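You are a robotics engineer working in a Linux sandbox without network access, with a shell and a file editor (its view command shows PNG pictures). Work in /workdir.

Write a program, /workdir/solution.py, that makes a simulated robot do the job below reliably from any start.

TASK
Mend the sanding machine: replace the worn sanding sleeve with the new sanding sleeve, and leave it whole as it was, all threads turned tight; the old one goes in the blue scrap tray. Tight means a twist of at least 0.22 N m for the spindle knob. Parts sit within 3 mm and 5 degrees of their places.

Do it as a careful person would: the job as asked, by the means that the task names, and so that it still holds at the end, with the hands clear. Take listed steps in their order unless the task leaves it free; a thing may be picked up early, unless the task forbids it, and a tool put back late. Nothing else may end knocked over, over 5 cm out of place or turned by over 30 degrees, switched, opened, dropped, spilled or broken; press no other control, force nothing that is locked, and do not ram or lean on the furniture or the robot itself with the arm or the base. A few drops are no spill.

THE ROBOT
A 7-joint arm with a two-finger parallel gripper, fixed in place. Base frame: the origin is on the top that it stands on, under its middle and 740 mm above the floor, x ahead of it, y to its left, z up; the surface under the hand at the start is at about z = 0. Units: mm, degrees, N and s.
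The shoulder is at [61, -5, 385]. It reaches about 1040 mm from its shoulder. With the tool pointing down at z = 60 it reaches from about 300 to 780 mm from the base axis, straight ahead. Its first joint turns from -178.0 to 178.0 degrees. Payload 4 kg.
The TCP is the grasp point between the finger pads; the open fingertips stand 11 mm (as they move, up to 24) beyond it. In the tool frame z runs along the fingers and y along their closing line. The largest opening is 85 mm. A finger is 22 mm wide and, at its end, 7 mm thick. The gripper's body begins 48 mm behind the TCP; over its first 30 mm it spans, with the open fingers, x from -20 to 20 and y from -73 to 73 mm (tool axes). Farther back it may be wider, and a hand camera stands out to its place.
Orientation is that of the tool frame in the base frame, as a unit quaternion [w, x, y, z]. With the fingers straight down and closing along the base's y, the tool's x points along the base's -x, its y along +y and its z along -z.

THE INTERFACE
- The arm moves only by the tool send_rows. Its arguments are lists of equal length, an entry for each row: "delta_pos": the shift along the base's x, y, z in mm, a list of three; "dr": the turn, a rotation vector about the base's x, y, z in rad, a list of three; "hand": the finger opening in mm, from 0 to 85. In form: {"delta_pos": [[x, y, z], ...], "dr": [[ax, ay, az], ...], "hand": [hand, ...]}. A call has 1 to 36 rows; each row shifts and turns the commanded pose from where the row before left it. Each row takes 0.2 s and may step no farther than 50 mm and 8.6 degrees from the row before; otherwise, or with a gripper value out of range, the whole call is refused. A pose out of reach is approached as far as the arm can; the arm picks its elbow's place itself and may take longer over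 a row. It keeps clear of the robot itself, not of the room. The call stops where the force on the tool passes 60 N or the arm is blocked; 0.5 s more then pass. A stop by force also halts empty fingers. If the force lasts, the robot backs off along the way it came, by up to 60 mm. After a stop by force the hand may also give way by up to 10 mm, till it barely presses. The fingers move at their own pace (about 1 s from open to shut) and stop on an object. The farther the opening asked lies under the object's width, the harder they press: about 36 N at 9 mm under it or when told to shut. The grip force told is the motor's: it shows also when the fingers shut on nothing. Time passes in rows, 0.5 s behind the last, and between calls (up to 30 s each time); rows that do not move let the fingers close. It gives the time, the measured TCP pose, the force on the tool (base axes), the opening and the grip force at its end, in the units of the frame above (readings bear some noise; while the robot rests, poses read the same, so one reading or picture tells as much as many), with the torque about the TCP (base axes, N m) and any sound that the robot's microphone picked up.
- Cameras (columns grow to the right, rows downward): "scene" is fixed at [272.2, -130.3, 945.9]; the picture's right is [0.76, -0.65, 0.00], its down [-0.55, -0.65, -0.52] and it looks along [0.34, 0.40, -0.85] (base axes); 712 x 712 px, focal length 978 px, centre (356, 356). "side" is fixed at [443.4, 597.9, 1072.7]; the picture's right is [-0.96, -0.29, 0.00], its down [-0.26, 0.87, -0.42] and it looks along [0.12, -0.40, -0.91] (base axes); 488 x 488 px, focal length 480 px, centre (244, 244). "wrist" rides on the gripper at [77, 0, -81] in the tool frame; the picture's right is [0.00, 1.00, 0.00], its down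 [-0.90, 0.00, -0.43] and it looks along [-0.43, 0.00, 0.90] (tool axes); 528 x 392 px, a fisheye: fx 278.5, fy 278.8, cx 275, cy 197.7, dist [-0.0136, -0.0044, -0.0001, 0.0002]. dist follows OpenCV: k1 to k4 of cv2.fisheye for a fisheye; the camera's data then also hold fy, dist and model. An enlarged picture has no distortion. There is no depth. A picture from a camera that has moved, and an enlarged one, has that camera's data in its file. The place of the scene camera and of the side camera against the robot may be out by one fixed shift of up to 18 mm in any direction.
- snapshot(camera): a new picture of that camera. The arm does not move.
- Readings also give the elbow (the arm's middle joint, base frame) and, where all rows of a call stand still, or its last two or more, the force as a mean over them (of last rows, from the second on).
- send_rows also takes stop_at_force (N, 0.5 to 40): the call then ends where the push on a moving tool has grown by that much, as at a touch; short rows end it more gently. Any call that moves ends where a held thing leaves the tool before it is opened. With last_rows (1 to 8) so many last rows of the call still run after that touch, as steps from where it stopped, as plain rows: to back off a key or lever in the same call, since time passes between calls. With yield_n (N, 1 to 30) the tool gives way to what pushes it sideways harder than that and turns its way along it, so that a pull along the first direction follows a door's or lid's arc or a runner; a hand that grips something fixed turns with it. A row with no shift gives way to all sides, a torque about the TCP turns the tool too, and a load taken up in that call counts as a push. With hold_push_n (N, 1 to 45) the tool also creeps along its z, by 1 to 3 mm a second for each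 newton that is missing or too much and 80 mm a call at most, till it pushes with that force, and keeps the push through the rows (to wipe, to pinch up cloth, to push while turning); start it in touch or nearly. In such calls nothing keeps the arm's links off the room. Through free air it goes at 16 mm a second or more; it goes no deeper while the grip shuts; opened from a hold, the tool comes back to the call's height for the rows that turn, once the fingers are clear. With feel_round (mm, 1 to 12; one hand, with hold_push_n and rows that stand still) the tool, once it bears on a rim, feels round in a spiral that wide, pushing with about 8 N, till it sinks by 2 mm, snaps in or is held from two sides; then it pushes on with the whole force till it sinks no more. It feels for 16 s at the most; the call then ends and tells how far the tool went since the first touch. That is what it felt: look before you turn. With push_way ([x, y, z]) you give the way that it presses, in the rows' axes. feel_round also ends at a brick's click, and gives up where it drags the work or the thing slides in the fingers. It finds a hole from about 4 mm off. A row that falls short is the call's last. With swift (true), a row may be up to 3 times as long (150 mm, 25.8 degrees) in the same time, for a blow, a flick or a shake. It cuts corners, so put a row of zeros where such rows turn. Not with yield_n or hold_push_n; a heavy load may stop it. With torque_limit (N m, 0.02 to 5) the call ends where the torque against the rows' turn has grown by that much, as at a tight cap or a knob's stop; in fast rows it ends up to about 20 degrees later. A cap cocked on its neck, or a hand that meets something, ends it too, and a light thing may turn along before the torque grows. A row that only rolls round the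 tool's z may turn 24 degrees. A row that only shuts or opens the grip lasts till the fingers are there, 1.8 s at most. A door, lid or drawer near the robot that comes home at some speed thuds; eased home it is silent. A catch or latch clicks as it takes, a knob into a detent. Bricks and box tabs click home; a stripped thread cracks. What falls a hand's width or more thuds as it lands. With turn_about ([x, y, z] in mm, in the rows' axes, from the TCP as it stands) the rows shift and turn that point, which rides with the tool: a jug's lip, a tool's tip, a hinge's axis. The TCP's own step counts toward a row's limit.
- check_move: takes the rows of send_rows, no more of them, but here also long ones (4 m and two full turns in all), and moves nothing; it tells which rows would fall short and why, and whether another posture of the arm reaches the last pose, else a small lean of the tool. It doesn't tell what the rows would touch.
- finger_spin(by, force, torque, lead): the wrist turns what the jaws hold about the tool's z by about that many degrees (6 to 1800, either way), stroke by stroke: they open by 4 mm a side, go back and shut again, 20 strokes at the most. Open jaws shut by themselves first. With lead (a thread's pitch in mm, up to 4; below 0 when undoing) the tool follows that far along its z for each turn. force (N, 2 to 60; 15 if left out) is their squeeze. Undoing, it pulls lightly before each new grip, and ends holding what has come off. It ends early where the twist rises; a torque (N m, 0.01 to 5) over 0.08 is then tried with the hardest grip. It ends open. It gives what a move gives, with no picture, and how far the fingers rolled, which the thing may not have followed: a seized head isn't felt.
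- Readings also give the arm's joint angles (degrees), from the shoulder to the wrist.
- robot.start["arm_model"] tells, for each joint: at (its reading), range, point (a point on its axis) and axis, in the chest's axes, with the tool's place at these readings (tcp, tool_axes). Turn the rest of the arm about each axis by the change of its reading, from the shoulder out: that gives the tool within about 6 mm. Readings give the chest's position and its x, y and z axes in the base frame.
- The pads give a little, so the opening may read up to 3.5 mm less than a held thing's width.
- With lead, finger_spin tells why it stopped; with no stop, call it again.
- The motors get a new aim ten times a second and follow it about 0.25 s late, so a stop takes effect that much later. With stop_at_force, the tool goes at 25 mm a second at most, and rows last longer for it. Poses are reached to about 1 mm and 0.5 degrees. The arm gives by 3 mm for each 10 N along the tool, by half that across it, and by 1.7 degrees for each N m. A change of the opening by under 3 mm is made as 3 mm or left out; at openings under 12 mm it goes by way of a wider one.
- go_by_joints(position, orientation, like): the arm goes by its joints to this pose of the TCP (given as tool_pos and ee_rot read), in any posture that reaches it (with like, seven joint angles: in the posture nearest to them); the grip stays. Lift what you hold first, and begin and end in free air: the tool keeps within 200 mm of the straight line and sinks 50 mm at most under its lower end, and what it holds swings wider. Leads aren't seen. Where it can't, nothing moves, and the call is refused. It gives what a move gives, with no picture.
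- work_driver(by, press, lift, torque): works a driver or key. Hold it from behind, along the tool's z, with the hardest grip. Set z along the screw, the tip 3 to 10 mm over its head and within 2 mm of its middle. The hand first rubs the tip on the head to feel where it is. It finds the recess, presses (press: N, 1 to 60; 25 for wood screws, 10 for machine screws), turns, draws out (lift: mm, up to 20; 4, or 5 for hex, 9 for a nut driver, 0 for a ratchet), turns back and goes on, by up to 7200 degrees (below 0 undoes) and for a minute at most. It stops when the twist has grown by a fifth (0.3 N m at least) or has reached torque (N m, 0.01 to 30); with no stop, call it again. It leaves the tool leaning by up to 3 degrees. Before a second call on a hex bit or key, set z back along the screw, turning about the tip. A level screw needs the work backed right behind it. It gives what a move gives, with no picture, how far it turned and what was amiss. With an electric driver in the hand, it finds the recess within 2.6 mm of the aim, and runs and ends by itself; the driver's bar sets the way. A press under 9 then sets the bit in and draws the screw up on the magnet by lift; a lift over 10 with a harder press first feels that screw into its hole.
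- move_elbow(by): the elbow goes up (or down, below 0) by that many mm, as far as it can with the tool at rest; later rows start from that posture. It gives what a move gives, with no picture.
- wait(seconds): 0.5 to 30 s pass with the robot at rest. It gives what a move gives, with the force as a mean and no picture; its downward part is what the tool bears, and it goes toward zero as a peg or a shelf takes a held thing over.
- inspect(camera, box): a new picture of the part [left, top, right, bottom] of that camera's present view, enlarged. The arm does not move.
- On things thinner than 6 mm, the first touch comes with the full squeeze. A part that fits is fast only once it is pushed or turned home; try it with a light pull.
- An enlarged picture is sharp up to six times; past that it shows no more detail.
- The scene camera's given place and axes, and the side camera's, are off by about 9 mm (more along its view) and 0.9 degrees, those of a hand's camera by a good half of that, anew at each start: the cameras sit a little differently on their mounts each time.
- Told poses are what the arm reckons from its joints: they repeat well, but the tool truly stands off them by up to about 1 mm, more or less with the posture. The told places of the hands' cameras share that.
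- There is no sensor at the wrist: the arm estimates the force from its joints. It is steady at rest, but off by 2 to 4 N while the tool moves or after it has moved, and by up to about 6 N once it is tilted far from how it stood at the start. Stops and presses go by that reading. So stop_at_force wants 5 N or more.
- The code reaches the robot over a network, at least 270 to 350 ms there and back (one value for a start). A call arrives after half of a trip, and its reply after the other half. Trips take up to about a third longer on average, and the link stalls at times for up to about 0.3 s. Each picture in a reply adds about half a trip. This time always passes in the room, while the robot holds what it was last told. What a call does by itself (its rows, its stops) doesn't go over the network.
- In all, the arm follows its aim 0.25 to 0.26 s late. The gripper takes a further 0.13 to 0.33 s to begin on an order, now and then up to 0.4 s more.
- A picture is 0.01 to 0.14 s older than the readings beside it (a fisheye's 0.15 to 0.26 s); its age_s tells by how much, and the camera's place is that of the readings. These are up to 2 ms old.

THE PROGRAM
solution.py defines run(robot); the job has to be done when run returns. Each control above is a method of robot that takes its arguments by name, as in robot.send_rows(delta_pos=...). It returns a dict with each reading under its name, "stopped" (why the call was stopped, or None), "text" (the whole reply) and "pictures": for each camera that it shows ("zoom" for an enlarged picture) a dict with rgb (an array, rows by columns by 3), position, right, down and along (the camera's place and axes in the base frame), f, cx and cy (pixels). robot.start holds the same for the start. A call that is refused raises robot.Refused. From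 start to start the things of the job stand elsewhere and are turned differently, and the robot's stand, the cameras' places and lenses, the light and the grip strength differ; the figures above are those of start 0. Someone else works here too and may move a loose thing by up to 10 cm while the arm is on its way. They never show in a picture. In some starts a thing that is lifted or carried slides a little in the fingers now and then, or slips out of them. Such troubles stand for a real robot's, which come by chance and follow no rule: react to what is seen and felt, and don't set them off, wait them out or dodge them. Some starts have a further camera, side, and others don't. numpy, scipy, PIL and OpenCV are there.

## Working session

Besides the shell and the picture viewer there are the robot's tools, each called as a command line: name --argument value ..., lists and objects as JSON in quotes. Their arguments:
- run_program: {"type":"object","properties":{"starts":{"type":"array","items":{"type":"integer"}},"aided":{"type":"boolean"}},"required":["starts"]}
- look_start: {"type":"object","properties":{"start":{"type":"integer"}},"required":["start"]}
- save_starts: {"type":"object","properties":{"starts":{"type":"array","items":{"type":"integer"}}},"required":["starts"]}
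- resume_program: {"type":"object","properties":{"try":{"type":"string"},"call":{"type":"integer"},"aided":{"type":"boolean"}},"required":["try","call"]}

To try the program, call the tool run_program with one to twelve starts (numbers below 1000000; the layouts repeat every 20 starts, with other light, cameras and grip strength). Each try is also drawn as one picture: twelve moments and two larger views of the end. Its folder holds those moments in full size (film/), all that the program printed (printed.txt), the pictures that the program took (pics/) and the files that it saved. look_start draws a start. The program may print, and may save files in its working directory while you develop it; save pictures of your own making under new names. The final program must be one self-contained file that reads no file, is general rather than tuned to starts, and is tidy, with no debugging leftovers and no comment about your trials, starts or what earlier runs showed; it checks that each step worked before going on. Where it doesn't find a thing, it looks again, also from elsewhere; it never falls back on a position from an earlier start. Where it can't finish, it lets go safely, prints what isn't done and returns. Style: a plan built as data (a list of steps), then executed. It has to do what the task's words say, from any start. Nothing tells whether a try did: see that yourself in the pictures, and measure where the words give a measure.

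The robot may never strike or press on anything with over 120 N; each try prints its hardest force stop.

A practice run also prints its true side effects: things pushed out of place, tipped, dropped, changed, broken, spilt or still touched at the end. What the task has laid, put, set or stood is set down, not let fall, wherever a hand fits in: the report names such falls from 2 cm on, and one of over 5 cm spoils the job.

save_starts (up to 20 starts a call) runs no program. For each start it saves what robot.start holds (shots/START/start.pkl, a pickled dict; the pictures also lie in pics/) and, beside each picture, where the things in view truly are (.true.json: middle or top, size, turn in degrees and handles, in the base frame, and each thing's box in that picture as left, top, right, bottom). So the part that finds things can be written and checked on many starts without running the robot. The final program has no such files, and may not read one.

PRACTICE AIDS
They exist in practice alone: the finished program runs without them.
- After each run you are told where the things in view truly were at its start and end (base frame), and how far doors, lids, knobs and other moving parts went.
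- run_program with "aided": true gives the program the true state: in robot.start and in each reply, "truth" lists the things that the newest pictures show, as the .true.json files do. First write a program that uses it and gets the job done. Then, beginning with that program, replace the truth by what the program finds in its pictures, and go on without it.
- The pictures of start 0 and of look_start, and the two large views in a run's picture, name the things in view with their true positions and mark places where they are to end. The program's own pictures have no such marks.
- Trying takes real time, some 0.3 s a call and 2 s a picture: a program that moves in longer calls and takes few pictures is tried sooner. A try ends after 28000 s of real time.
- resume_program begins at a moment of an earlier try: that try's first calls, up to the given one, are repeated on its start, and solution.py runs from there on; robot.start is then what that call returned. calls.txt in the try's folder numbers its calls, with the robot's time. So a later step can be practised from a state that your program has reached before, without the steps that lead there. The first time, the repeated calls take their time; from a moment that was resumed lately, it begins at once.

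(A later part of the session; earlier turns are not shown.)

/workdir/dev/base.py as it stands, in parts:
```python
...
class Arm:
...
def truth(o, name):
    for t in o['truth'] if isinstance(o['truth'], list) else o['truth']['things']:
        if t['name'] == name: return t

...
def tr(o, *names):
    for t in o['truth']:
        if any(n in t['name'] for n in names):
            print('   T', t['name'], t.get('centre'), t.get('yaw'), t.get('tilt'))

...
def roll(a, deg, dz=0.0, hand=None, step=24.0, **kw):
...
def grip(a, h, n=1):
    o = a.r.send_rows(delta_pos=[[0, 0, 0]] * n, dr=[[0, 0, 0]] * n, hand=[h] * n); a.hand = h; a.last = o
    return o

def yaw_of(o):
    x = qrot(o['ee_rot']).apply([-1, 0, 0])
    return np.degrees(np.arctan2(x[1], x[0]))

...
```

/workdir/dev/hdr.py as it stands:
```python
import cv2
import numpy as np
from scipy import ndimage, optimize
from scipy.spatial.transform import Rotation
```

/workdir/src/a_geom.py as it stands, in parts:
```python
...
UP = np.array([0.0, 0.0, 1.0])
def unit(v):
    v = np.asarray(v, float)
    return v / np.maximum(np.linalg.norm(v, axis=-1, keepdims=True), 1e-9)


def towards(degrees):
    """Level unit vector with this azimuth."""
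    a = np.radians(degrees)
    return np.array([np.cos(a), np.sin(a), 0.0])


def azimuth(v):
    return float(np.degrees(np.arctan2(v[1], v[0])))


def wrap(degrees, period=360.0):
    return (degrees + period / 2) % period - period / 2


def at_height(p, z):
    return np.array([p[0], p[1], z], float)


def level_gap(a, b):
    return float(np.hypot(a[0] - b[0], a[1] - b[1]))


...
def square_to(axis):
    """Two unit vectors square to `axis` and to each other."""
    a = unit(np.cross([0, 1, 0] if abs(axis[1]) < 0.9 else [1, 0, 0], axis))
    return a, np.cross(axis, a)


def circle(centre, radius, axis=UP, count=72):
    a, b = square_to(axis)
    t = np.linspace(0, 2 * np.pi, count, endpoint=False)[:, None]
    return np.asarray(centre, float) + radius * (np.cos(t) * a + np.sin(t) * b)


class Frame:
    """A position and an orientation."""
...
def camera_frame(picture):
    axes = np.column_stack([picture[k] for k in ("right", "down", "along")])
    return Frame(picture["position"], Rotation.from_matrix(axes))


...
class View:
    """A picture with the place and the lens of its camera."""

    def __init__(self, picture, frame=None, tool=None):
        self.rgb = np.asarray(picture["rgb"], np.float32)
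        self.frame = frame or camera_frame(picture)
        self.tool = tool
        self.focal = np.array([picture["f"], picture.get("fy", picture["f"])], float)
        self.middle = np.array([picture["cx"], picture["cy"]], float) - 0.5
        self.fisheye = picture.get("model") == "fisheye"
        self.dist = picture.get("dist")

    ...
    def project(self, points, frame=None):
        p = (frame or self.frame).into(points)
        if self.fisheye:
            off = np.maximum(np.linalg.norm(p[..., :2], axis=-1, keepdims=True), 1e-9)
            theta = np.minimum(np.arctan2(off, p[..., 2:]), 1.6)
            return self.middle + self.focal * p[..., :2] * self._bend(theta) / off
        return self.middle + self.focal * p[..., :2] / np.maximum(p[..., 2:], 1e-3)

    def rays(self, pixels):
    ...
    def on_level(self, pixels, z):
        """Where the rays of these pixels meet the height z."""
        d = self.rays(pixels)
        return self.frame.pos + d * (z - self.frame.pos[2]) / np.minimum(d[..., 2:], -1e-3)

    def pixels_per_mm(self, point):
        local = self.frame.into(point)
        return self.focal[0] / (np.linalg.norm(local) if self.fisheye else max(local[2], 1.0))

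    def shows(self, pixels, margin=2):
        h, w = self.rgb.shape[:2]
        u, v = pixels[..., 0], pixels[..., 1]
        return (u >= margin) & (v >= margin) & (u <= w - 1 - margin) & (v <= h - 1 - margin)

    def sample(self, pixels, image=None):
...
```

View /tmp/a.png

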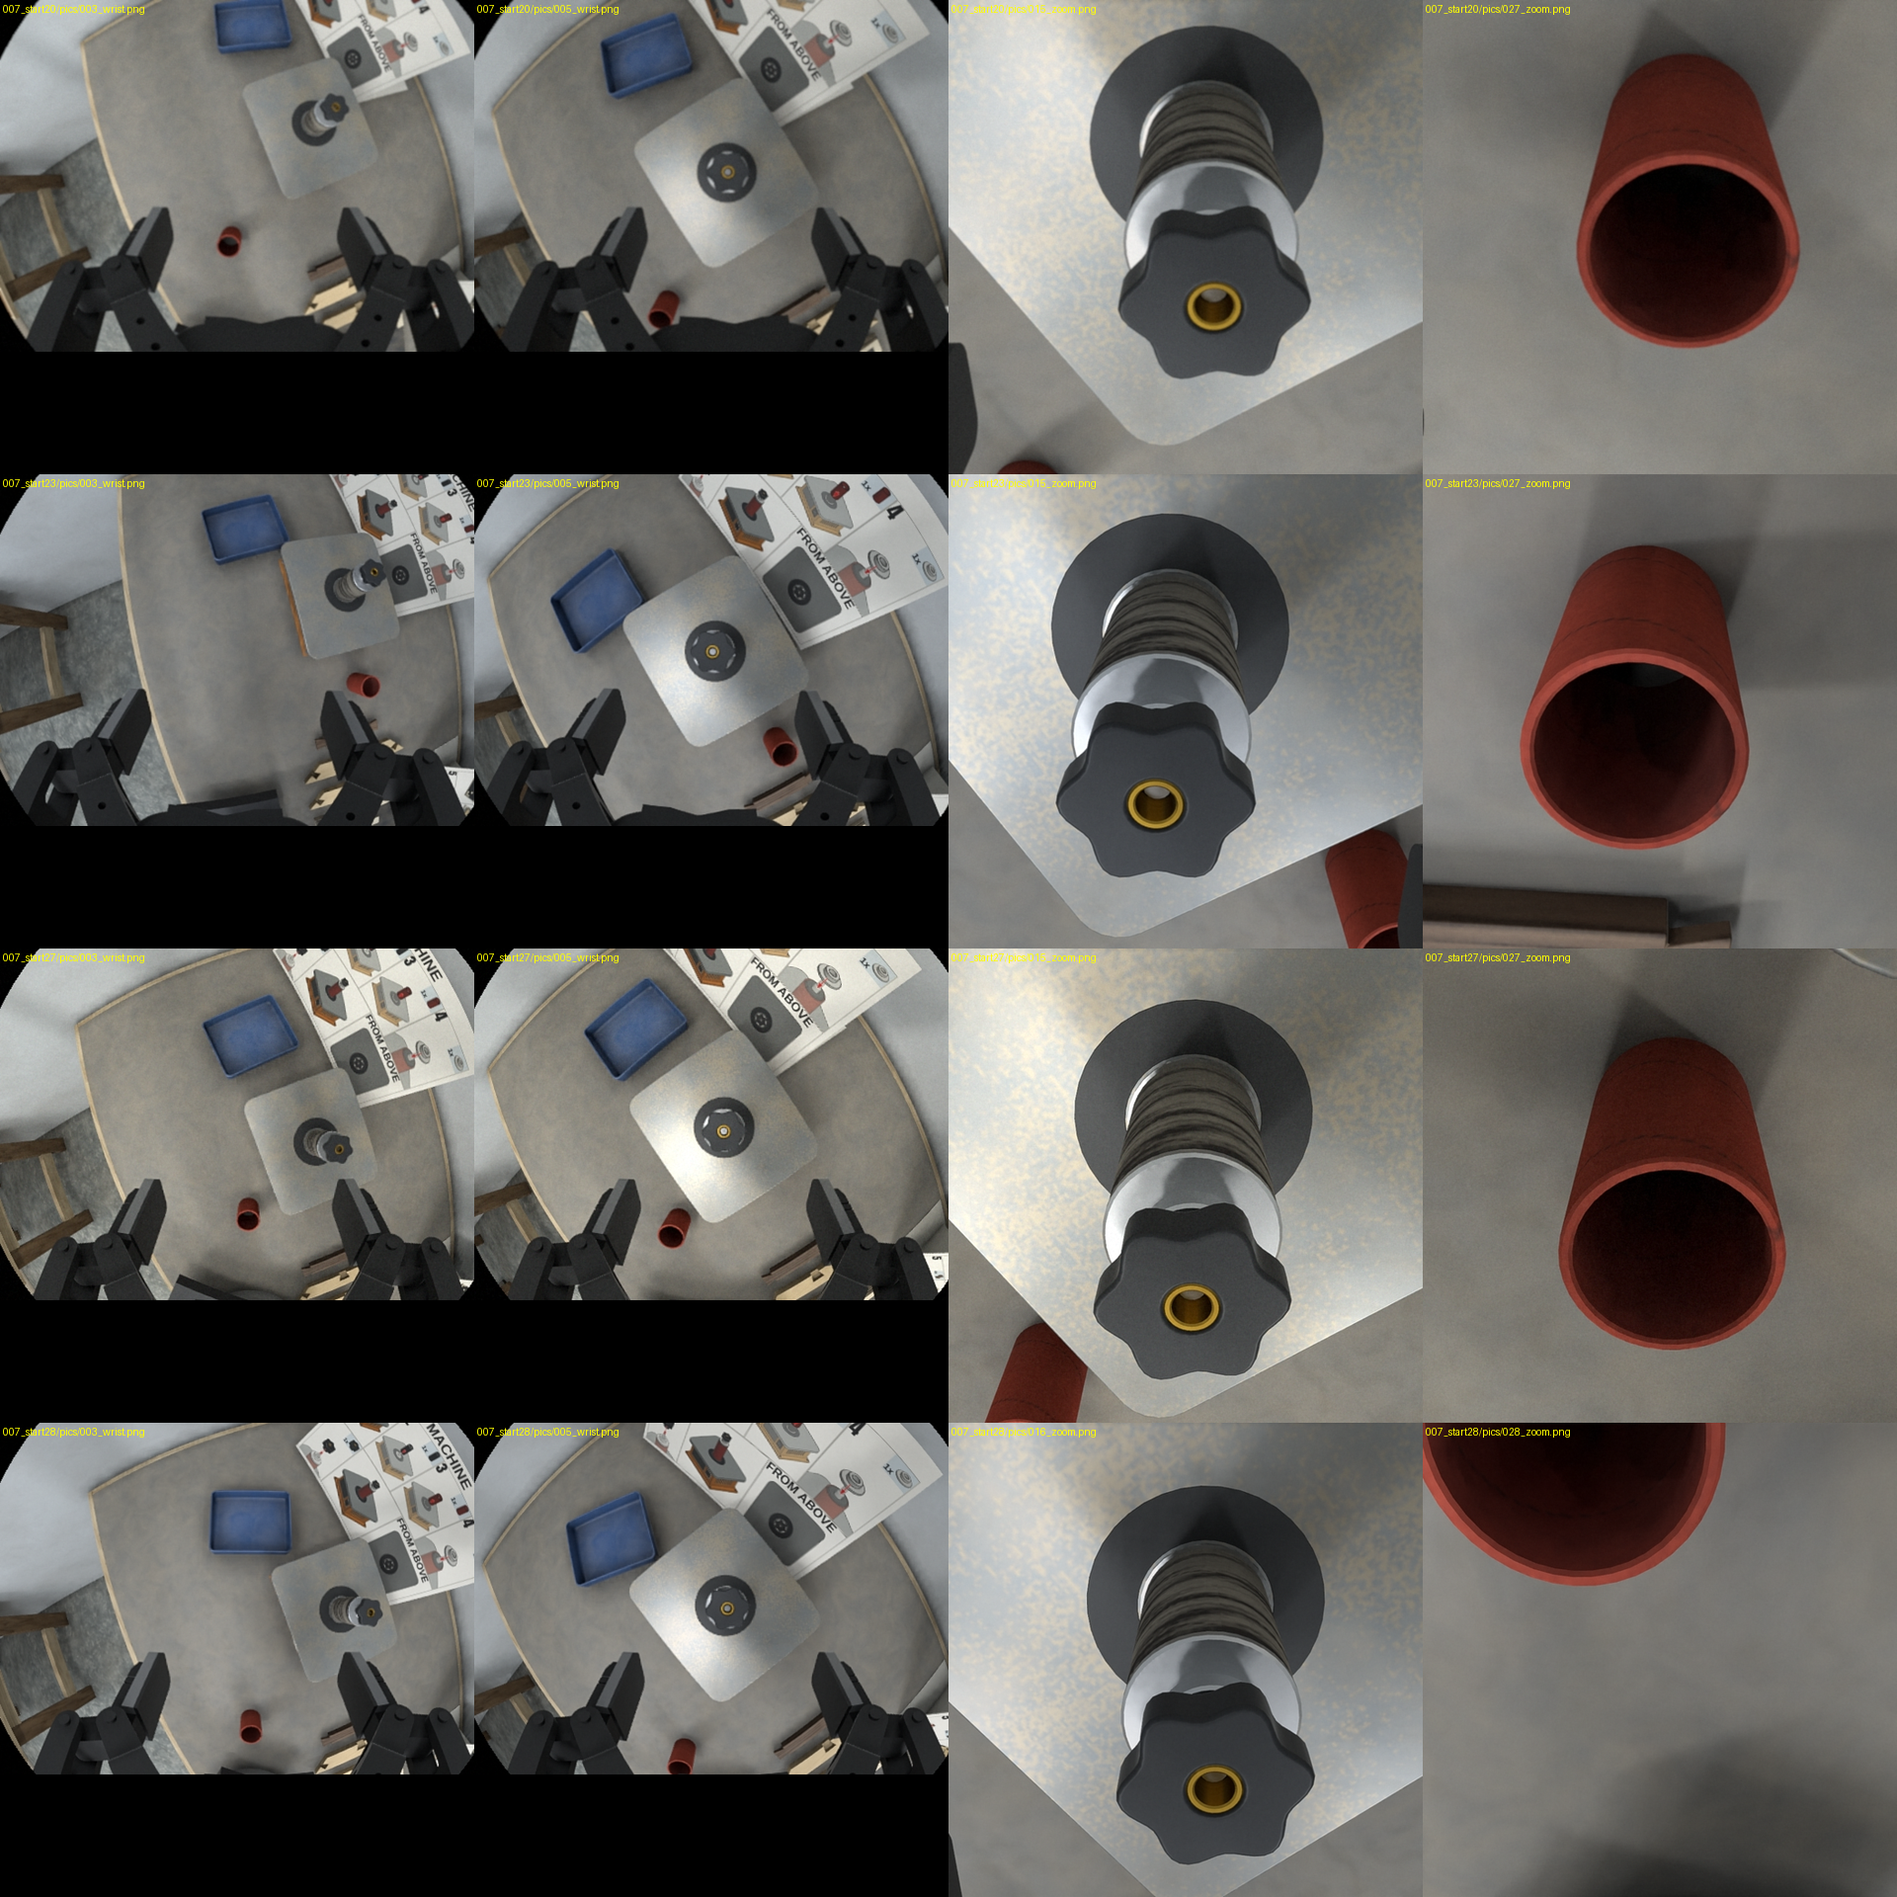

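```bash
cd /workdir; cat > src/b_vision.py <<'EOF'
# ------------------------------------------------------------------ vision

def balanced(view):
    """The picture with its colour cast taken out, judged by its grey parts."""
    pixels = view.rgb[::3, ::3].reshape(-1, 3) + 1
    level = pixels.mean(1)
    grey = (np.ptp(pixels, axis=1) < 0.3 * level) & (level > 50) & (level < 235)
    if grey.sum() < 200:
        return view.rgb
    return view.rgb / np.median(pixels[grey] / level[grey, None], axis=0).astype(np.float32)


def tint(view, name):
    """How red, blue or brassy each pixel is, whatever its brightness."""
    r, g, b = np.moveaxis(cv2.GaussianBlur(balanced(view), (0, 0), 0.8), -1, 0)
    excess = {"red": r - g - np.maximum(g - b, 0) * 1.5,
              "blue": b - r,
              "brass": np.minimum(r, 1.3 * g) - b}[name]
    return excess / (r + g + b + 25)


def shade(view, blur=0.8):
    """The logarithm of each pixel's brightness."""
    return np.log(cv2.GaussianBlur(view.rgb.mean(2), (0, 0), blur) + 12)


def blobs(mask, least=6):
    """The outlines of a mask's patches, the largest first."""
    found, _ = cv2.findContours(mask.astype(np.uint8), cv2.RETR_EXTERNAL, cv2.CHAIN_APPROX_NONE)
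    found = sorted((c for c in found if cv2.contourArea(c) >= least), key=cv2.contourArea, reverse=True)
    return [c[:, 0].astype(float) for c in found]


def level_grid(centre, half, step):
    ticks = np.arange(-half, half + step / 2, step)
    x, y = np.meshgrid(ticks, ticks, indexing="ij")
    return np.stack([x, y, np.zeros_like(x)], -1) + centre


def seek_edges(view, image, points, outward, reach, sign=0):
    """The strongest edge within `reach` mm of each point along `outward`: pixels and heights of step.

    With sign 1 the image has to rise outwards, with -1 to fall, with 0 either."""
    start = view.project(points)
    across = view.project(points + 0.1 * outward) - start
    span = max(3, int(reach * view.pixels_per_mm(points.mean(0))))
    offsets = np.arange(-span - 2, span + 2.01, 0.5)
    across = unit(across)
    track = start[:, None] + offsets[None, :, None] * across[:, None]
    values = view.sample(track, image)
    rise = values[:, 8:] - values[:, :-8]
    rise = rise * sign if sign else np.abs(rise)
    slope = ndimage.gaussian_filter1d(values, 2.0, axis=1, order=1)[:, 4:-4]
    slope = slope * sign if sign else np.abs(slope)
    best = np.clip(slope.argmax(1), 1, slope.shape[1] - 2)
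    row = np.arange(len(points))
    before, peak, after = (slope[row, best + k] for k in (-1, 0, 1))
    shift = np.clip(0.5 * (after - before) / np.maximum(2 * peak - before - after, 1e-9), -1, 1)
    pixels = start + (offsets[best + 4] + 0.5 * shift)[:, None] * across
    return pixels, np.where(view.shows(pixels, 4), rise[row, best], 0.0)


def off_circle(view, pixels, centre, radius, axis=UP, frame=None):
    """How far outside a circle the pixels lie, in mm within its plane."""
    eye, d = view.frame.pos, view.rays(pixels)
    if frame is not None:
        eye, d = frame.pos, (frame.rot * view.frame.rot.inv()).apply(d)
    hits = eye + d * (((centre - eye) @ axis) / (d @ axis))[:, None]
    return np.linalg.norm(hits - centre, axis=1) - radius


def robust_fit(residuals, start, scale):
    return optimize.least_squares(residuals, start, loss="cauchy", f_scale=scale, max_nfev=60).x


def fit_circle(view, image, centre, radius, sign, step, reaches, axis=UP, free_depth=False):
    """Pulls a circle onto the picture's edges: its centre, its edge pixels and their share of the round."""
    a, b = square_to(axis)
    basis = np.array([a, b, axis] if free_depth else [a, b])
    centre = np.array(centre, float)
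    for reach in reaches:
        points = circle(centre, radius, axis)
        pixels, height = seek_edges(view, image, points, unit(points - centre), reach, sign)
        pixels = pixels[height > step]
        if len(pixels) < 10:
            return centre, pixels, 0.0
        move = robust_fit(lambda m: off_circle(view, pixels, centre + m @ basis, radius, axis),
                          np.zeros(len(basis)), reach / 5)
        centre = centre + move @ basis
    near = np.abs(off_circle(view, pixels, centre, radius, axis)) < max(0.3, 1.2 / view.pixels_per_mm(centre))
    return centre, pixels[near], near.sum() / len(points)


def ring_scores(view, grid):
    """How much each grid point looks like the middle of the dark throat ring in the machine's table."""
    image = shade(view)
    score = np.zeros(grid.shape[:-1])
    for way in circle([0, 0, 0], 1.0, count=20):
        inner, outer = (view.project(grid + r * way) for r in (THROAT_RADIUS - 4, THROAT_RADIUS + 4))
        contrast = view.sample(outer, image) - view.sample(inner, image)
        score += np.clip(contrast, -0.2, 0.4) * view.shows(outer)
    return score / (20 * 0.4)


def find_machine(view):
    """The foot of the spindle in a wide view: a throat ring with the brass of the knob above it."""
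    h, w = view.rgb.shape[:2]
    grid = level_grid(view.on_level(np.array([w / 2, h / 2]), TABLE_Z), 420, 4.0)
    score = ring_scores(view, grid)
    brass, dark = tint(view, "brass"), shade(view)
    best, best_score = None, 0.0
    for i, j in np.argwhere((score == ndimage.maximum_filter(score, 9)) & (score > 0.45)):
        near = level_grid(at_height(grid[i, j], KNOB_TOP), 9, 1.0).reshape(-1, 3)
        gold = view.sample(view.project(near), brass)
        top = near[gold.argmax()]
        knob = np.median(view.sample(view.project(circle(top, 13)), dark))
        table = np.median(view.sample(view.project(circle(grid[i, j], 60)), dark))
        if gold.max() > 0.07 and table - knob > 0.25 and score[i, j] + gold.max() > best_score:
            best, best_score = grid[i, j], score[i, j] + gold.max()
    return best


def find_throat(view, guess, within):
    """The throat ring's centre and edge pixels, or None."""
    grid = level_grid(at_height(guess, TABLE_Z), within, 1.5).reshape(-1, 3)
    start = grid[ring_scores(view, grid).argmax()]
    centre, pixels, share = fit_circle(view, shade(view), start, THROAT_RADIUS, 1, 0.12, (4, 1.5))
    return (centre, pixels) if share > 0.35 else None


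def find_inserts(view, z, axis=UP, free_depth=False):
    """The brass inserts at about this height: each one's centre and edge pixels."""
    brass, dark = tint(view, "brass"), shade(view)
    found = []
    for outline in blobs(cv2.morphologyEx((brass > 0.17).astype(np.uint8), cv2.MORPH_CLOSE, np.ones((3, 3))))[:12]:
        hull = cv2.convexHull(outline.astype(np.float32))[:, 0]
        middle, radius = cv2.minEnclosingCircle(view.on_level(hull, z)[:, :2].astype(np.float32))
        if not 0.65 * INSERT_RADIUS < radius < 1.5 * INSERT_RADIUS:
            continue
        start = at_height(middle, z)
        if free_depth:
            start = view.frame.pos + (start - view.frame.pos) * INSERT_RADIUS / radius
        centre, pixels, share = fit_circle(view, view.rgb[..., 0] - view.rgb[..., 2], start, INSERT_RADIUS,
                                           -1, 12, (1.2, 0.6), axis, free_depth)
        around = view.project(circle(centre, 12, axis))
        if share > 0.6 and np.median(view.sample(around, brass)) < 0.08 \
                and np.median(view.sample(around, dark)) < np.log(150):
            found.append((centre, pixels))
    return found


def knob_outline(top, turn, inset=0.0, count=120):
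    angle = np.linspace(0, 2 * np.pi, count, endpoint=False)
    radius = KNOB_MEAN_RADIUS + KNOB_LOBE * np.cos(6 * (angle - np.radians(turn))) - inset
    return top + radius[:, None] * np.column_stack([np.cos(angle), np.sin(angle), np.zeros(count)])


def knob_turn(view, top):
    """The azimuth of one of the six lobes of an upright knob."""
    image = shade(view)
    turns = np.arange(0, 60, 0.5)
    scores = []
    for turn in turns:
        inner, outer = (view.sample(view.project(knob_outline(top - 1.5 * UP, turn, inset)), image)
                        for inset in (0.9, -0.9))
        scores.append(np.clip(np.abs(outer - inner), 0, 0.4).mean())
    return float(turns[ndimage.gaussian_filter1d(np.array(scores), 4, mode="wrap").argmax()])


def table_turn(view, spindle):
    """The azimuth of one side of the machine's square table."""
    image = shade(view)
    along = np.linspace(-80, 80, 33)[:, None]
    turns = np.arange(0, 90, 0.5)
    scores = np.zeros(len(turns))
    for i, turn in enumerate(turns):
        for side in turn + np.arange(0, 360, 90):
            edge = at_height(spindle, TABLE_Z) + TABLE_HALF * towards(side) + along * towards(side + 90)
            inner, outer = (view.sample(view.project(edge + d * towards(side)), image) for d in (-3, 3))
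            scores[i] += np.clip(np.abs(inner - outer), 0, 0.2).mean()
    return float(turns[ndimage.gaussian_filter1d(scores, 2, mode="wrap").argmax()])


def calibrate(sightings, spindle):
    """Solves for the hand camera's mounting error and the spindle's place.

    Each sighting is a view with the edge pixels of the throat ring and of the knob's insert."""
    def unpack(x):
        return Frame(x[:3], Rotation.from_rotvec(x[3:6], degrees=True)), np.array([x[6], x[7], x[8]])

    def residuals(x):
        fix, foot = unpack(x)
        out = [x[:3] / 5, x[3:6] / 0.7, [x[8] / 1.0], x[9:] / 0.25]
        for (view, throat, insert), slack in zip(sightings, x[9:].reshape(-1, 3)):
            frame = view.told * fix
            frame.pos += slack
            for pixels, z, radius in ((throat, TABLE_Z, THROAT_RADIUS), (insert, KNOB_TOP, INSERT_RADIUS)):
                off = off_circle(view, pixels, foot + z * UP, radius, frame=frame)
                out.append(off / (0.04 * np.sqrt(len(pixels))))
        return np.concatenate(out)

    start = np.zeros(9 + 3 * len(sightings))
    start[6:8] = spindle[:2]
    x = optimize.least_squares(residuals, start, loss="soft_l1", f_scale=2.0).x
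    return *unpack(x), float(np.abs(x[9:]).max())


EOF
cat > src/_const.py <<'EOF'
# The machine and its parts, in mm; heights are above the bench.
TABLE_Z, TABLE_HALF, THROAT_RADIUS = 84.0, 110.0, 40.0
KNOB_TOP, INSERT_RADIUS, KNOB_MEAN_RADIUS, KNOB_LOBE = 198.0, 5.6, 18.8, 1.7


EOF
sed -i 's/        self.tool = tool/        self.told = camera_frame(picture)/; s/def __init__(self, picture, frame=None, tool=None)/def __init__(self, picture, fix=None)/' src/a_geom.py
python3 - <<'EOF'
s=open('/workdir/src/a_geom.py').read()
s=s.replace('''        self.frame = frame or camera_frame(picture)
        self.told = camera_frame(picture)
''','''        self.told = camera_frame(picture)
        self.frame = self.told * fix if fix else self.told
''')
open('/workdir/src/a_geom.py','w').write(s)
EOF
cat > dev/lib.py <<'EOF'
import glob, pickle, json, time, os
for f in ['dev/hdr.py','src/_const.py']+sorted(glob.glob('/workdir/src/[a-z]_*.py')):
    exec(compile(open(os.path.join('/workdir',f)).read(), f, 'exec'))
np.set_printoptions(precision=2, suppress=True, linewidth=170)
def T(tr, name):
    return next((t for t in tr if name in t['name']), None)
def loadpic(path):
    d=json.load(open(path.replace('.png','.json'))); d['rgb']=cv2.imread(path)[...,::-1].copy(); return d
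def trueS(t):
    k=np.array(t['centre'][:2]); y=np.radians(round(t['yaw']/45)*45)
    M=np.array([[np.cos(y),np.sin(y)],[-np.sin(y),np.cos(y)]])
    return np.append(M.T@(np.round(M@k/10)*10),0)
EOF
cat > dev/t1.py <<'EOF'
exec(open('/workdir/dev/lib.py').read())
for d in sorted(glob.glob('/workdir/runs/007_*')):
    L=pickle.load(open(d+'/log.pkl','rb')); S=trueS(T(L['truth'],'knob'))
    t0=time.process_time()
    m=[find_machine(View(p[1])) for p in L['pics'][:2]]
    t1=time.process_time()
    sg=[]; rr=[]
    for p in L['pics']:
        if p[0]!='cal': continue
        v=View(p[1]); th=find_throat(v,S,14); ins=find_inserts(v,KNOB_TOP,free_depth=True)
        if th is None or len(ins)!=1: print('  miss',th is None,len(ins)); continue
        sg.append((v,th[1],ins[0][1]))
    t2=time.process_time()
    fix,foot,sl=calibrate(sg,m[1])
    t3=time.process_time()
    r=[(np.mean(off_circle(v,a,foot+84*UP,40,frame=v.told*fix)),np.mean(off_circle(v,b,foot+198*UP,INSERT_RADIUS,frame=v.told*fix))) for v,a,b in sg]
    ks=[knob_turn(View(p[1],fix),foot+198*UP) for p in L['pics'] if p[0]=='cal']
    print(d[-2:],[None if x is None else round(level_gap(x,S)) for x in m],'S',foot-S,'t',fix.pos,'r',fix.rot.as_rotvec(degrees=True),'sl%.2f'%sl,np.mean(r,0),[len(a) for _,a,b in sg][:2],wrap(np.array(ks)-T(L['truth'],'knob')['yaw'],60),table_turn(View(L['pics'][1][1],fix),foot),np.round([t1-t0,t2-t1,t3-t2],1))
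EOF
python3 dev/t1.py
```

```text
  miss True 1
20 [13, 11] S [-0.09 -0.7  -0.02] t [-3.06  7.64  2.39] r [-0.1  -0.61 -0.06] sl1.63 [ 0.05 -0.06] [26, 27] [ 0.   0.5  0.   0.  -0.5] 44.5 [0.6 0.3 0.3]
  miss True 1
  miss True 1
  miss True 1
  miss True 1
21 [2, 1] S [3.76 0.89 0.02] t [ 0.   -0.25  0.53] r [ 0.02 -0.09 -0.04] sl0.00 [ 0.02 -0.04] [27] [ 4.   7.   5.  -0.5 29.5] 0.5 [0.6 0.3 0. ]
  miss True 1
  miss True 1
  miss True 1
  miss True 1
  miss True 1Traceback (most recent call last):
  File "/workdir/dev/t1.py", line 14, in <module>
    fix,foot,sl=calibrate(sg,m[1])
                ~~~~~~~~~^^^^^^^^^
  File "/workdir/src/b_vision.py", line 205, in calibrate
    return *unpack(x), float(np.abs(x[9:]).max())
                             ~~~~~~~~~~~~~~~~~^^
    return umr_maximum(a, axis, None, out, keepdims, initial, where)
ValueError: zero-size array to reduction operation maximum which has no identity
```

```bash
cd /workdir; cat > /tmp/t.py <<'EOF'
exec(open('/workdir/dev/lib.py').read())
for d in sorted(glob.glob('/workdir/runs/007_*'))[:6]:
    L=pickle.load(open(d+'/log.pkl','rb')); S=trueS(T(L['truth'],'knob'))
    v=View(L['pics'][2][1]); 
    pts=circle(S+84*UP,41); px,h=seek_edges(v,shade(v),pts,unit(pts-S-84*UP),12,1); px=px[h>.2]
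    x=robust_fit(lambda m: off_circle(v,px,S+[m[0],m[1],84],m[2]),[0,0,41],1); print(x,len(px))
EOF
python3 /tmp/t.py
```

```text
[ 8.6  -5.41 40.91] 66
[ 1.45  0.09 41.44] 62
[-2.96  0.45 42.54] 62
[-3.56  6.53 41.86] 64
[ 0.27 -0.99 40.54] 62
[-5.94  1.21 41.88] 68
```

```bash
cd /workdir; sed -i 's/84.0, 110.0, 40.0/84.0, 110.0, 41.5/' src/_const.py; sed -i 's/THROAT_RADIUS, 1, 0.12, (4, 1.5))/THROAT_RADIUS, 1, 0.12, (4, 1.5), UP, True)/' src/b_vision.py; python3 dev/t1.py
cat > /tmp/t.py <<'EOF'
exec(open('/workdir/dev/lib.py').read())
for d in sorted(glob.glob('/workdir/runs/007_*')):
    L=pickle.load(open(d+'/log.pkl','rb')); S=trueS(T(L['truth'],'knob'))
    sg=[]
    for p in L['pics']:
        if p[0]!='cal': continue
        v=View(p[1]); th=find_throat(v,S,14); ins=find_inserts(v,KNOB_TOP,free_depth=True)
        if th is None or len(ins)!=1: continue
        sg.append((v,th[1],ins[0][1]))
    def res(x):
        fix=Frame(x[:3],Rotation.from_rotvec(x[3:6],degrees=True)); out=[x[:3]/5,x[3:6]/.7,x[11:]/.25]
        for (v,a,b),sl in zip(sg,x[11:].reshape(-1,3)):
            f=v.told*fix; f.pos+=sl
            out+= [off_circle(v,a,[x[6],x[7],84],x[8],frame=f)/(.04*8), off_circle(v,b,[x[6],x[7],x[10]],x[9],frame=f)/(.04*8)]
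        return np.concatenate(out)
    x=np.zeros(11+3*len(sg)); x[6:11]=[S[0],S[1],41.5,5.6,198]
    x=optimize.least_squares(res,x,loss='soft_l1').x; print(x[8:11],end=' ')
EOF
python3 /tmp/t.py
```

```text
20 [13, 11] S [-0.19 -0.56 -0.1 ] t [-3.1   7.8  -0.93] r [ 0.03 -0.65 -0.29] sl0.43 [1.5  0.07] [53, 53] [ 0.  -0.5  0.5  0.5  0. ] 44.5 [0.5 0.2 0.3]
21 [6, 1] S [ 0.37  1.28 -0.06] t [-3.35  2.13 -0.26] r [0.42 0.28 0.1 ] sl1.00 [1.51 0.07] [53, 53] [ 0.5 -1.  -1.   0.5  0. ] 0.0 [0.6 0.2 0.3]
22 [3, 5] S [ 0.04 -0.03  0.2 ] t [-2.23  0.02  6.61] r [ 0.45 -0.11 -0.14] sl0.60 [1.51 0.05] [54, 52] [ 0.  -1.   0.   0.   0.5] 45.0 [0.4 0.2 0.4]
23 [9, 10] S [-0.38  1.    0.03] t [6.03 5.95 3.97] r [ 0.77 -0.09 -0.09] sl0.75 [1.5  0.03] [54, 53] [-1.  -0.5 -1.5 -0.5 -1. ] 89.5 [0.5 0.2 0.5]
24 [2, 6] S [ 0.74 -0.65 -0.23] t [-1.45  3.18 -6.83] r [0.37 0.1  0.26] sl0.94 [1.5  0.06] [55, 54] [0.  0.  0.5 1.5 1.5] 44.0 [0.6 0.2 0.4]
25 [8, 5] S [-0.51  1.16  0.12] t [ 0.69 -3.56  0.42] r [ 0.34  0.1  -0.05] sl0.64 [1.51 0.06] [53, 54] [-0.5 -1.  -0.5  0.  -0.5] 44.5 [0.5 0.2 0.2]
26 [2, 1] S [ 0.44 -1.09  0.06] t [-2.22  0.28  1.48] r [0.26 0.21 0.22] sl0.93 [ 1.52 -0.02] [53, 55] [ 0.5 -0.5 -0.5  0.   0. ] 43.5 [0.5 0.3 0.4]
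27 [8, 4] S [-0.42 -0.03  0.14] t [-0.35 -2.92  3.15] r [-0.18 -0.43 -0.44] sl0.48 [1.51 0.02] [53, 53] [-0.5 -0.5  0.5  0.  -0.5] 45.0 [0.5 0.2 0.3]
28 [5, 6] S [-0.49  0.82  0.15] t [-3.59 -0.29  3.75] r [ 0.88 -0.16 -0.31] sl0.68 [1.51 0.02] [53, 53] [-1.  -0.5 -1.  -0.5 -0.5] 44.0 [0.5 0.2 0.3]
29 [3, 3] S [-0.37 -0.1   0.19] t [0.01 1.95 7.79] r [0.23 0.3  0.14] sl0.49 [1.51 0.02] [54, 54] [ 0.  -0.5  0.   0.5  0. ] 44.5 [0.5 0.2 0.3]
30 [5, 2] S [-0.04  0.9  -0.01] t [2.95 3.4  1.43] r [ 0.5   0.15 -0.12] sl0.45 [ 1.51 -0.01] [55, 55] [-0.5  0.   0.   0.5  0. ] 0.5 [0.6 0.2 0.3]
35 [4, 3] S [ 0.31 -0.55  0.18] t [1.37 1.5  6.55] r [ 0.14 -0.26 -0.01] sl0.81 [1.51 0.02] [54, 54] [ 0.5 -1.  -0.5  0.  -0.5] 89.5 [0.5 0.2 0.3]
[ 41.64   5.76 196.77] [ 41.39   5.75 195.39] [ 41.82   5.79 196.87] [ 41.62   5.74 196.19] [ 41.77   5.77 196.97] [ 41.55   5.75 196.25] [ 41.9    5.69 197.67] [ 41.59   5.68 197.09] [ 41.81   5.75 197.02] [ 41.84   5.75 197.25] [ 41.82   5.7  197.15] [ 42.03   5.75 198.08] 
```

```bash
cd /workdir; grep -E " (279\.2|27[0-9]\.[0-9]) s" runs/006_start9/calls.txt; cat > dev/e7.py <<'EOF'
def run(robot):
    a = Arm(robot); a.hand = 20
    S = np.array([631.5, 161.8, 0]); az = 15
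    Z = lambda z: np.array([0, 0, z])
    def c(tag, o):
        print(tag, o['tool_pos'], 'y%.1f' % yaw_of(o), o.get('mean force', o['ft_force']), o['moment'][2], o['opening'], (o['stopped'] or '')[:60], [l for l in o['text'].split('\n') if 'sound' in l or 'heard' in l or 'click' in l or 'crack' in l] or '')
    o = a.move(S + Z(224), step=10); c('near', o)
    for i in range(3):
        e = (S - o['tool_pos']) * [1, 1, 0]
        if np.hypot(*e[:2]) < .4: break
        o = a.move(a.p + .5 * e); c(' s', o)
    o = a.move(a.p - Z(15), step=2, stop_at_force=6); c('down', o)
    o = a.move(a.p - Z(2.5), still=2); c('press', o)
    for i in range(12):
        o = roll(a, -300, -1.25 * 300 / 360, torque_limit=0.25); c('turn', o)
        if o['stopped']: break
        if i < 1:
            o = a.move(a.p + [0, 0, 6], still=2); c('pull', o)
            z = o['tool_pos'][2]
            o = a.move(a.p - [0, 0, 3.5]); 
            if z - o['tool_pos'][2] > 1.5: return
        o = grip(a, 52)
        o = roll(a, 300)
        o = grip(a, 20)
    o = robot.snapshot(camera='wrist'); tr(o, 'knob')
EOF
cat dev/base.py dev/e7.py > solution.py
```

```text
152 270.9 s send_rows
153 274.8 s send_rows
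154 279.2 s send_rows
155 279.5 s inspect
```

resume_program --try "006_start9" --call 154 --aided true

```text
start 9: the program ran to its end; ended at 393 s after 36 calls; force stops 0; side effects: bobbin knob is still touched; picture: runs/008_start9/film.png
truly, at the start (base frame, mm): new sanding sleeve middle [495.0, 232.0, 38.0], turned 52.0 degrees; clamping washer middle [629.0, 163.0, 170.0], turned -135.0 degrees; spindle knob middle [629.0, 163.0, 187.0], turned -135.0 degrees; worn sanding sleeve middle [629.0, 163.0, 124.0], turned -135.0 degrees; bobbin scrap top [811.0, 347.0, 4.0], turned -135.0 degrees
truly, at the end (base frame, mm): rubber drum middle [629.0, 163.0, 125.0], turned -135.0 degrees; new sanding sleeve middle [629.0, 163.0, 124.0], turned 113.0 degrees; clamping washer middle [629.0, 163.0, 170.0], turned -129.0 degrees; spindle knob middle [629.0, 163.0, 187.0], turned 78.0 degrees; worn sanding sleeve middle [813.0, 348.0, 42.0], turned -124.0 degrees; bobbin scrap top [811.0, 347.0, 4.0], turned -135.0 degrees; sanding machine leaflet middle [920.0, 145.0, 133.0], turned -128.0 degrees; blue scrap tray middle [811.0, 347.0, 18.0], turned -135.0 degrees; walnut cross rail middle [400.0, -25.0, 9.0], turned -45.0 degrees; long maple rail middle [361.0, -85.0, 9.0], turned -45.0 degrees
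near [631.4, 161.4, 224.2] y-15.1 [0.8, -0.1, -0.9] 0.05 35.3  
 s [631.4, 161.7, 224.0] y-14.9 [0.7, -1.5, -2.0] 0.01 35.3  
down [631.6, 161.8, 212.7] y-14.9 [1.7, 0.4, 1.5] 0.21 35.3 stopped in row 7: the force on the tool changed by as much a 
press [631.6, 161.8, 212.7] y-14.9 [0.4, -0.06, 4.67] 0.2 35.3  
turn [631.0, 163.7, 211.7] y45.2 [-2.1, 1.2, 2.4] 0.07 35.3  
pull [631.1, 163.8, 211.7] y45.2 [0.77, 1.8, -5.6] 0.11 35.3  
turn [630.9, 163.6, 210.8] y44.8 [-2.9, 0.6, -0.2] 0.11 35.3  
turn [631.0, 163.8, 209.4] y45.0 [-4.1, 0.6, -0.3] 0.15 35.3  
turn [630.8, 163.6, 208.3] y45.0 [-2.1, 0.4, 0.4] 0.19 35.6  
turn [630.6, 163.5, 206.4] y44.9 [-2.6, 2.5, -0.6] 0.2 35.3  
turn [630.7, 163.5, 206.3] y45.3 [-4.0, -2.4, -0.1] 0.09 35.6  
turn [630.9, 163.9, 204.1] y45.0 [-3.2, 1.1, 0.0] 0.05 35.3  
turn [629.4, 160.9, 204.4] y-102.3 [1.4, 0.9, -0.2] -0.44 35.3 stopped in row 5: the torque grew by the amount asked; the c 
   T spindle knob [629.0, 163.0, 187.0] 78.0 0
```

```bash
cd /workdir; python3 - <<'EOF'
s=open('dev/e7.py').read()
s=s[:s.index('    for i in range(12)')]
s=s.replace("c('near', o)","").replace("c(' s', o)","").replace("c('down', o)","").replace("c('press', o)","")
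s+='''    for i in range(7):
        o = roll(a, -300, -1.25 * 300 / 360, torque_limit=0.25)
        if o['stopped']: c('early', o); return
        o = grip(a, 52)
        o = roll(a, 300)
        o = grip(a, 20)
    for i in range(40):
        o = a.move(R=Rot.from_euler('z', -5, degrees=True) * a.R, still=2)
        print('%.1f/%.2f' % (yaw_of(o), o['moment'][2]), end=' ')
        ex = [l for l in o['text'].split('\\n') if not l.startswith(('chest', 'elbow', 'joints allow', 'ee_rot', 'tool_pos', 'ft_force', 'joint angles', 'grasp_force', 'opening', 'time_s', 'moment', 'mean force'))]
        if ex: print(ex)
        if i % 3 == 2 or abs(o['moment'][2]) > .4:
            print('k', truth(robot.snapshot(camera='wrist'), 'spindle knob')['yaw'], 'o', o['opening'])
        if abs(o['moment'][2]) > 2.0: break
'''
open('dev/e8.py','w').write(s)
EOF
cat dev/base.py dev/e8.py > solution.py
```

```text
(no output)
```

resume_program --try "006_start9" --call 154 --aided true

```text
start 9: the program ran to its end; ended at 448 s after 94 calls; force stops 0; side effects: bobbin knob is still touched; picture: runs/009_start9/film.png
truly, at the start (base frame, mm): new sanding sleeve middle [495.0, 232.0, 38.0], turned 52.0 degrees; clamping washer middle [629.0, 163.0, 170.0], turned -135.0 degrees; spindle knob middle [629.0, 163.0, 187.0], turned -135.0 degrees; worn sanding sleeve middle [629.0, 163.0, 124.0], turned -135.0 degrees; bobbin scrap top [811.0, 347.0, 4.0], turned -135.0 degrees
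truly, at the end (base frame, mm): new sanding sleeve middle [629.0, 163.0, 124.0], turned 113.0 degrees; clamping washer middle [629.0, 163.0, 170.0], turned -130.0 degrees; spindle knob middle [629.0, 163.0, 187.0], turned 48.0 degrees; worn sanding sleeve middle [813.0, 348.0, 42.0], turned -124.0 degrees; bobbin scrap top [811.0, 347.0, 4.0], turned -135.0 degrees; sanding machine leaflet middle [920.0, 145.0, 133.0], turned -128.0 degrees; blue scrap tray middle [811.0, 347.0, 18.0], turned -135.0 degrees; walnut cross rail middle [400.0, -25.0, 9.0], turned -45.0 degrees; long maple rail middle [361.0, -85.0, 9.0], turned -45.0 degrees
-19.9/-0.02 -24.8/0.11 -29.8/-0.04 k 150.0 o 35.3
-34.9/0.04 -39.8/0.19 -44.8/0.09 k 135.0 o 35.3
-49.8/0.03 -54.6/0.01 -59.9/-0.05 k 120.0 o 35.3
-64.8/0.06 -69.6/0.16 -74.8/0.11 k 105.0 o 35.3
-79.6/0.11 -84.6/0.22 -89.5/0.19 k 90.0 o 35.3
-94.5/0.28 -99.4/0.36 -104.0/0.57 k 76.0 o 35.3
-109.0/0.38 -113.8/0.55 k 67.0 o 35.6
-118.6/0.62 k 63.0 o 35.6
-123.3/0.76 k 58.0 o 35.6
-128.3/0.83 k 55.0 o 36.4
-133.1/1.10 k 54.0 o 37.6
-138.5/0.80 k 53.0 o 38.9
-143.4/1.16 k 52.0 o 39.6
-148.2/0.71 k 52.0 o 40.0
-154.3/0.09 -159.9/0.12 -164.7/0.22 k 52.0 o 40.3
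-169.8/0.06 -175.0/-0.19 179.5/-0.12 k 52.0 o 37.6
174.0/-0.33 171.2/0.72 k 52.0 o 35.6
166.3/0.64 k 50.0 o 36.4
161.4/0.64 k 50.0 o 38.0
156.3/0.76 k 49.0 o 38.9
151.2/0.49 k 49.0 o 39.6
146.2/0.79 k 48.0 o 40.3
```

```bash
cd /workdir
cat > src/_const.py <<'EOF'
# The machine and its parts, in mm; heights are above the bench.
TABLE_Z, TABLE_HALF, THROAT_RADIUS = 84.0, 110.0, 42.0
KNOB_TOP, INSERT_RADIUS, KNOB_MEAN_RADIUS, KNOB_LOBE = 197.6, 5.75, 18.8, 1.7
SLEEVE_RADIUS, SLEEVE_LENGTH = 22.0, 76.0
TRAY_HALF, TRAY_RIM, TRAY_FLOOR = (65.0, 80.0), 36.0, 4.0
WASHER_RINGS = ((21.7, 3.7), (12.7, 11.7), (7.6, 11.7))


EOF
cat > src/c_shapes.py <<'EOF'
def outside_hull(view, pixels, points):
    """How far the pixels lie outside the outline of a convex body with these corner points, in mm."""
    middle = points.mean(0) - view.frame.pos
    look = unit(middle)
    across = np.array(square_to(look)).T
    flat = [(d @ across) / (d @ look)[:, None] for d in (view.rays(pixels), points - view.frame.pos)]
    corners = flat[1][cv2.convexHull(flat[1].astype(np.float32), returnPoints=False)[:, 0]]
    normals = unit((np.roll(corners, -1, 0) - corners) @ [[0, -1], [1, 0]])
    return (flat[0] @ normals.T - (corners * normals).sum(1)).max(1) * np.linalg.norm(middle)


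def fit_outline(view, pixels, body, start, scales, prior=None):
    """Fits body(x), a convex body, to an outline that may be partly hidden.

    Gives x and the share of the outline that it explains."""
    pixels = pixels[view.shows(pixels, 3)]
    pixels = pixels[::max(1, len(pixels) // 200)]
    x = start = np.array(start, float)
    if len(pixels) < 12:
        return x, 0.0
    for scale in scales:
        def residuals(x):
            off = outside_hull(view, pixels, body(x)) / scale
            soft = np.where(off > 0, np.sqrt(2 * np.sqrt(1 + off ** 2) - 2), -np.sqrt(np.log1p(off ** 2) + 1e-12))
            return soft if prior is None else np.concatenate([soft, (x - start) / prior])
        x = optimize.least_squares(residuals, x, max_nfev=30).x
    return x, float(np.mean(np.abs(outside_hull(view, pixels, body(x))) < 2 * scales[-1]))


def tube(middle, axis):
    return np.vstack([circle(middle + end * SLEEVE_LENGTH / 2 * axis, SLEEVE_RADIUS, axis, 48) for end in (-1, 1)])


def red_outlines(view):
    red = tint(view, "red") > 0.11
    return blobs(cv2.morphologyEx(red.astype(np.uint8), cv2.MORPH_CLOSE, np.ones((3, 3))), 40)


def fit_resting_sleeve(view, outline, floors):
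    """The sleeve that this outline shows, standing or lying on one of the floors: middle, axis and fit."""
    centre = (outline.min(0) + outline.max(0)) / 2
    fine = max(0.35, 0.7 / view.pixels_per_mm(view.on_level(centre, SLEEVE_RADIUS)))
    fits = []
    for floor in floors:
        z = floor + SLEEVE_LENGTH / 2
        x, share = fit_outline(view, outline, lambda x: tube(at_height(x, z), UP),
                               view.on_level(centre, z)[:2], (3, fine))
        fits.append((at_height(x, z), UP, share))
    if max(share for *_, share in fits) < 0.85:
        for floor in floors:
            z = floor + SLEEVE_RADIUS
            flat = view.on_level(outline, z)[:, :2]
            turn = azimuth(np.linalg.svd(flat - flat.mean(0), full_matrices=False)[2][0])
            x, share = fit_outline(view, outline, lambda x: tube(at_height(x, z), towards(x[2])),
                                   [*view.on_level(centre, z)[:2], turn], (3, fine))
            fits.append((at_height(x, z), towards(x[2]), share - 0.05))
    return max(fits, key=lambda fit: fit[2])


def fit_held_sleeve(view, middle, axis):
    """The red sleeve in free space, near this middle and axis: middle, axis and fit."""
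    outlines = red_outlines(view)
    if not outlines:
        return middle, axis, 0.0
    a, b = square_to(axis)

    def place(x):
        return middle + x[:3], unit(axis + np.radians(x[3]) * a + np.radians(x[4]) * b)

    x, share = fit_outline(view, outlines[0], lambda x: tube(*place(x)), np.zeros(5), (2, 0.7, 0.25), 10.0)
    return *place(x), share


def tray_corners(middle, turn):
    round_off = 10.0
    u, v = (np.array(TRAY_HALF) - round_off)[:, None] * [towards(turn), towards(turn + 90)]
    return np.vstack([circle(at_height(middle + i * u + j * v, z), round_off, count=12)
                      for i in (-1, 1) for j in (-1, 1) for z in (0, TRAY_RIM)])


def blue_outlines(view):
    blue = (tint(view, "blue") > 0.13).astype(np.uint8)
    return blobs(cv2.morphologyEx(blue, cv2.MORPH_OPEN, np.ones((3, 3))), 60)


def find_tray(view):
    """The blue tray's middle and turn, or None."""
    outlines = blue_outlines(view)
    if not outlines:
        return None
    first = view.on_level(outlines[0], TRAY_RIM).mean(0)
    outline = np.vstack([o for o in outlines if level_gap(view.on_level(o, TRAY_RIM).mean(0), first) < 150])
    middle, size, turn = cv2.minAreaRect(view.on_level(outline, TRAY_RIM)[:, :2].astype(np.float32))
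    if max(size) < 110 or min(size) < 60 or max(size) > 260:
        return None
    x, share = max((fit_outline(view, outline, lambda x: tray_corners(at_height(x, 0), x[2]),
                                [*middle, turn + quarter], (5, 2)) for quarter in (0, 90)), key=lambda f: f[1])
    return (at_height(x, 0), x[2]) if share > 0.35 else None


def ring_evidence(view, feet, rings, axis=UP, count=24):
    """How plainly the picture shows rings (radius, height) about an axis through each of the feet."""
    blur = max(0.7, 0.4 * view.pixels_per_mm(feet.reshape(-1, 3).mean(0)))
    image = np.log(cv2.GaussianBlur(view.rgb, (0, 0), blur) + 12)
    image = image.mean(2) + 2.0 * (image[..., 2] - image[..., 0])
    gx, gy = (cv2.Sobel(image, cv2.CV_32F, *order) * blur / 3 for order in ((1, 0), (0, 1)))
    slopes = np.dstack([gx, gy])
    score = np.zeros(feet.shape[:-1])
    for radius, height in rings:
        for way in circle([0, 0, 0], 1.0, axis, count):
            point = feet + height * axis + radius * way
            pixels = view.project(point)
            tangent = unit(view.project(point + 0.1 * np.cross(axis, way)) - pixels)
            slope = view.sample(pixels, slopes)
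            along = np.abs((slope * tangent).sum(-1))
            across = np.abs(slope[..., 0] * tangent[..., 1] - slope[..., 1] * tangent[..., 0])
            score += np.clip((across - 1.5 * along) / 0.1, -0.3, 1) * view.shows(pixels)
    return score / (len(rings) * count)


def find_washer(view, guess, within, rings=WASHER_RINGS):
    """The middle of the washer's underside at the height of the guess, and the evidence for it."""
    foot, score = np.array(guess, float), 0.0
    for half, step in ((within, 1.0), (1.2, 0.2)):
        grid = level_grid(foot, half, step).reshape(-1, 3)
        scores = ring_evidence(view, grid, rings, count=24 if step > 0.5 else 60)
        foot, score = grid[scores.argmax()], float(scores.max())
    return foot, score


EOF
cat > dev/t2.py <<'EOF'
exec(open('/workdir/dev/lib.py').read())
for d in sorted(glob.glob('/workdir/runs/007_*')):
    L=pickle.load(open(d+'/log.pkl','rb')); S=trueS(T(L['truth'],'knob'))
    sg=[]
    for p in L['pics']:
        if p[0]!='cal': continue
        v=View(p[1]); th=find_throat(v,S,14); ins=find_inserts(v,KNOB_TOP,free_depth=True)
        sg.append((v,th[1],ins[0][1]))
    fix,foot,sl=calibrate(sg,S)
    r=np.mean([(np.mean(off_circle(v,a,foot+84*UP,THROAT_RADIUS,frame=v.told*fix)),np.mean(off_circle(v,b,foot+KNOB_TOP*UP,INSERT_RADIUS,frame=v.told*fix))) for v,a,b in sg],0)
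    out=[]; t0=time.process_time()
    for i in (1,-2,-1):
        p=L['pics'][i]; v=View(p[1],fix); N=np.array(T(p[4] or L['pics'][-2][4],'new')['centre'])
        fits=[fit_resting_sleeve(v,o,[0]) for o in red_outlines(v)[:4]]
        out.append(' '.join('%.1f/%.2f%s'%(level_gap(m,N),s,'' if a[2] else 'L') for m,a,s in fits))
    t1=time.process_time()
    tr=[find_tray(View(L['pics'][i][1],fix)) for i in (0,1)]; TT=T(L['truth'],'bobbin scrap')
    print(d[-2:],(foot-S),r,'|'.join(out),[None if t is None else (round(level_gap(t[0],TT['top'])),round(wrap(t[1]-TT['yaw'],180))) for t in tr],'%.1f %.1f'%(t1-t0,time.process_time()-t1))
EOF
python3 dev/t2.py
```

```text
20 [-0.2  -0.61 -0.21] [-0.02  0.07] 21.4/0.56L|1.8/0.52|0.5/0.75 [(6, 0), (4, 0)] 0.4 0.5
21 [ 0.39  1.25 -0.15] [-0.01  0.06] 3.5/0.50 458.7/0.52L|2.3/0.62|0.6/0.73 [(7, 1), (7, 1)] 0.5 0.4
22 [ 0.   -0.02  0.15] [-0.01  0.05] 20.2/0.58L 570.6/0.49L|2.3/0.64|0.7/1.00 [(7, 0), (6, 0)] 0.5 0.5
23 [-0.37  0.97 -0.05] [-0.01  0.03] 17.7/0.58L 487.1/0.48L 399.8/0.52L 599.9/0.58L|1.8/0.75|0.5/1.00 [(7, 0), (11, 5)] 0.6 0.6
24 [ 0.71 -0.65 -0.29] [-0.01  0.05] 19.8/0.55L 679.9/0.49 518.0/0.55L 733.1/0.56L|3.6/0.56|1.5/0.66 [(10, 3), (7, 1)] 0.7 0.5
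25 [-0.57  1.14  0.03] [-0.01  0.06] 5.4/0.74 530.4/0.45L|1.2/0.65|1.2/1.00 [(7, 0), (8, 0)] 0.5 0.4
26 [ 0.43 -1.16 -0.03] [ 0.01 -0.02] 2.7/0.54 447.7/0.50L|0.4/0.68|2.3/0.79 [(8, 0), (7, -1)] 0.5 0.5
27 [-0.46 -0.07  0.06] [-0.01  0.02] 1.5/0.54 495.3/0.00|0.7/0.67|0.8/0.86 [(4, 0), (4, 0)] 0.3 0.4
28 [-0.56  0.85  0.06] [-0.01  0.02] 6.6/0.86 554.6/0.50L|2.7/0.70|71.4/0.93 [(3, 0), (5, 0)] 0.4 0.4
29 [-0.37 -0.14  0.14] [-0.01  0.02] 1.2/0.56 420.3/0.52L|0.8/0.68|0.3/1.00 [(7, 0), (4, 0)] 0.5 0.4
30 [-0.07  0.9  -0.1 ] [ 0.   -0.02] 4.1/0.67 504.2/0.52L|1.5/0.71|0.6/0.85 [(3, 1), (4, 1)] 0.5 0.5
35 [ 0.33 -0.59  0.11] [-0.    0.01] 2.3/0.70 423.1/0.46|1.0/0.68|1.2/1.00 [(5, 0), (6, -1)] 0.5 0.5
```

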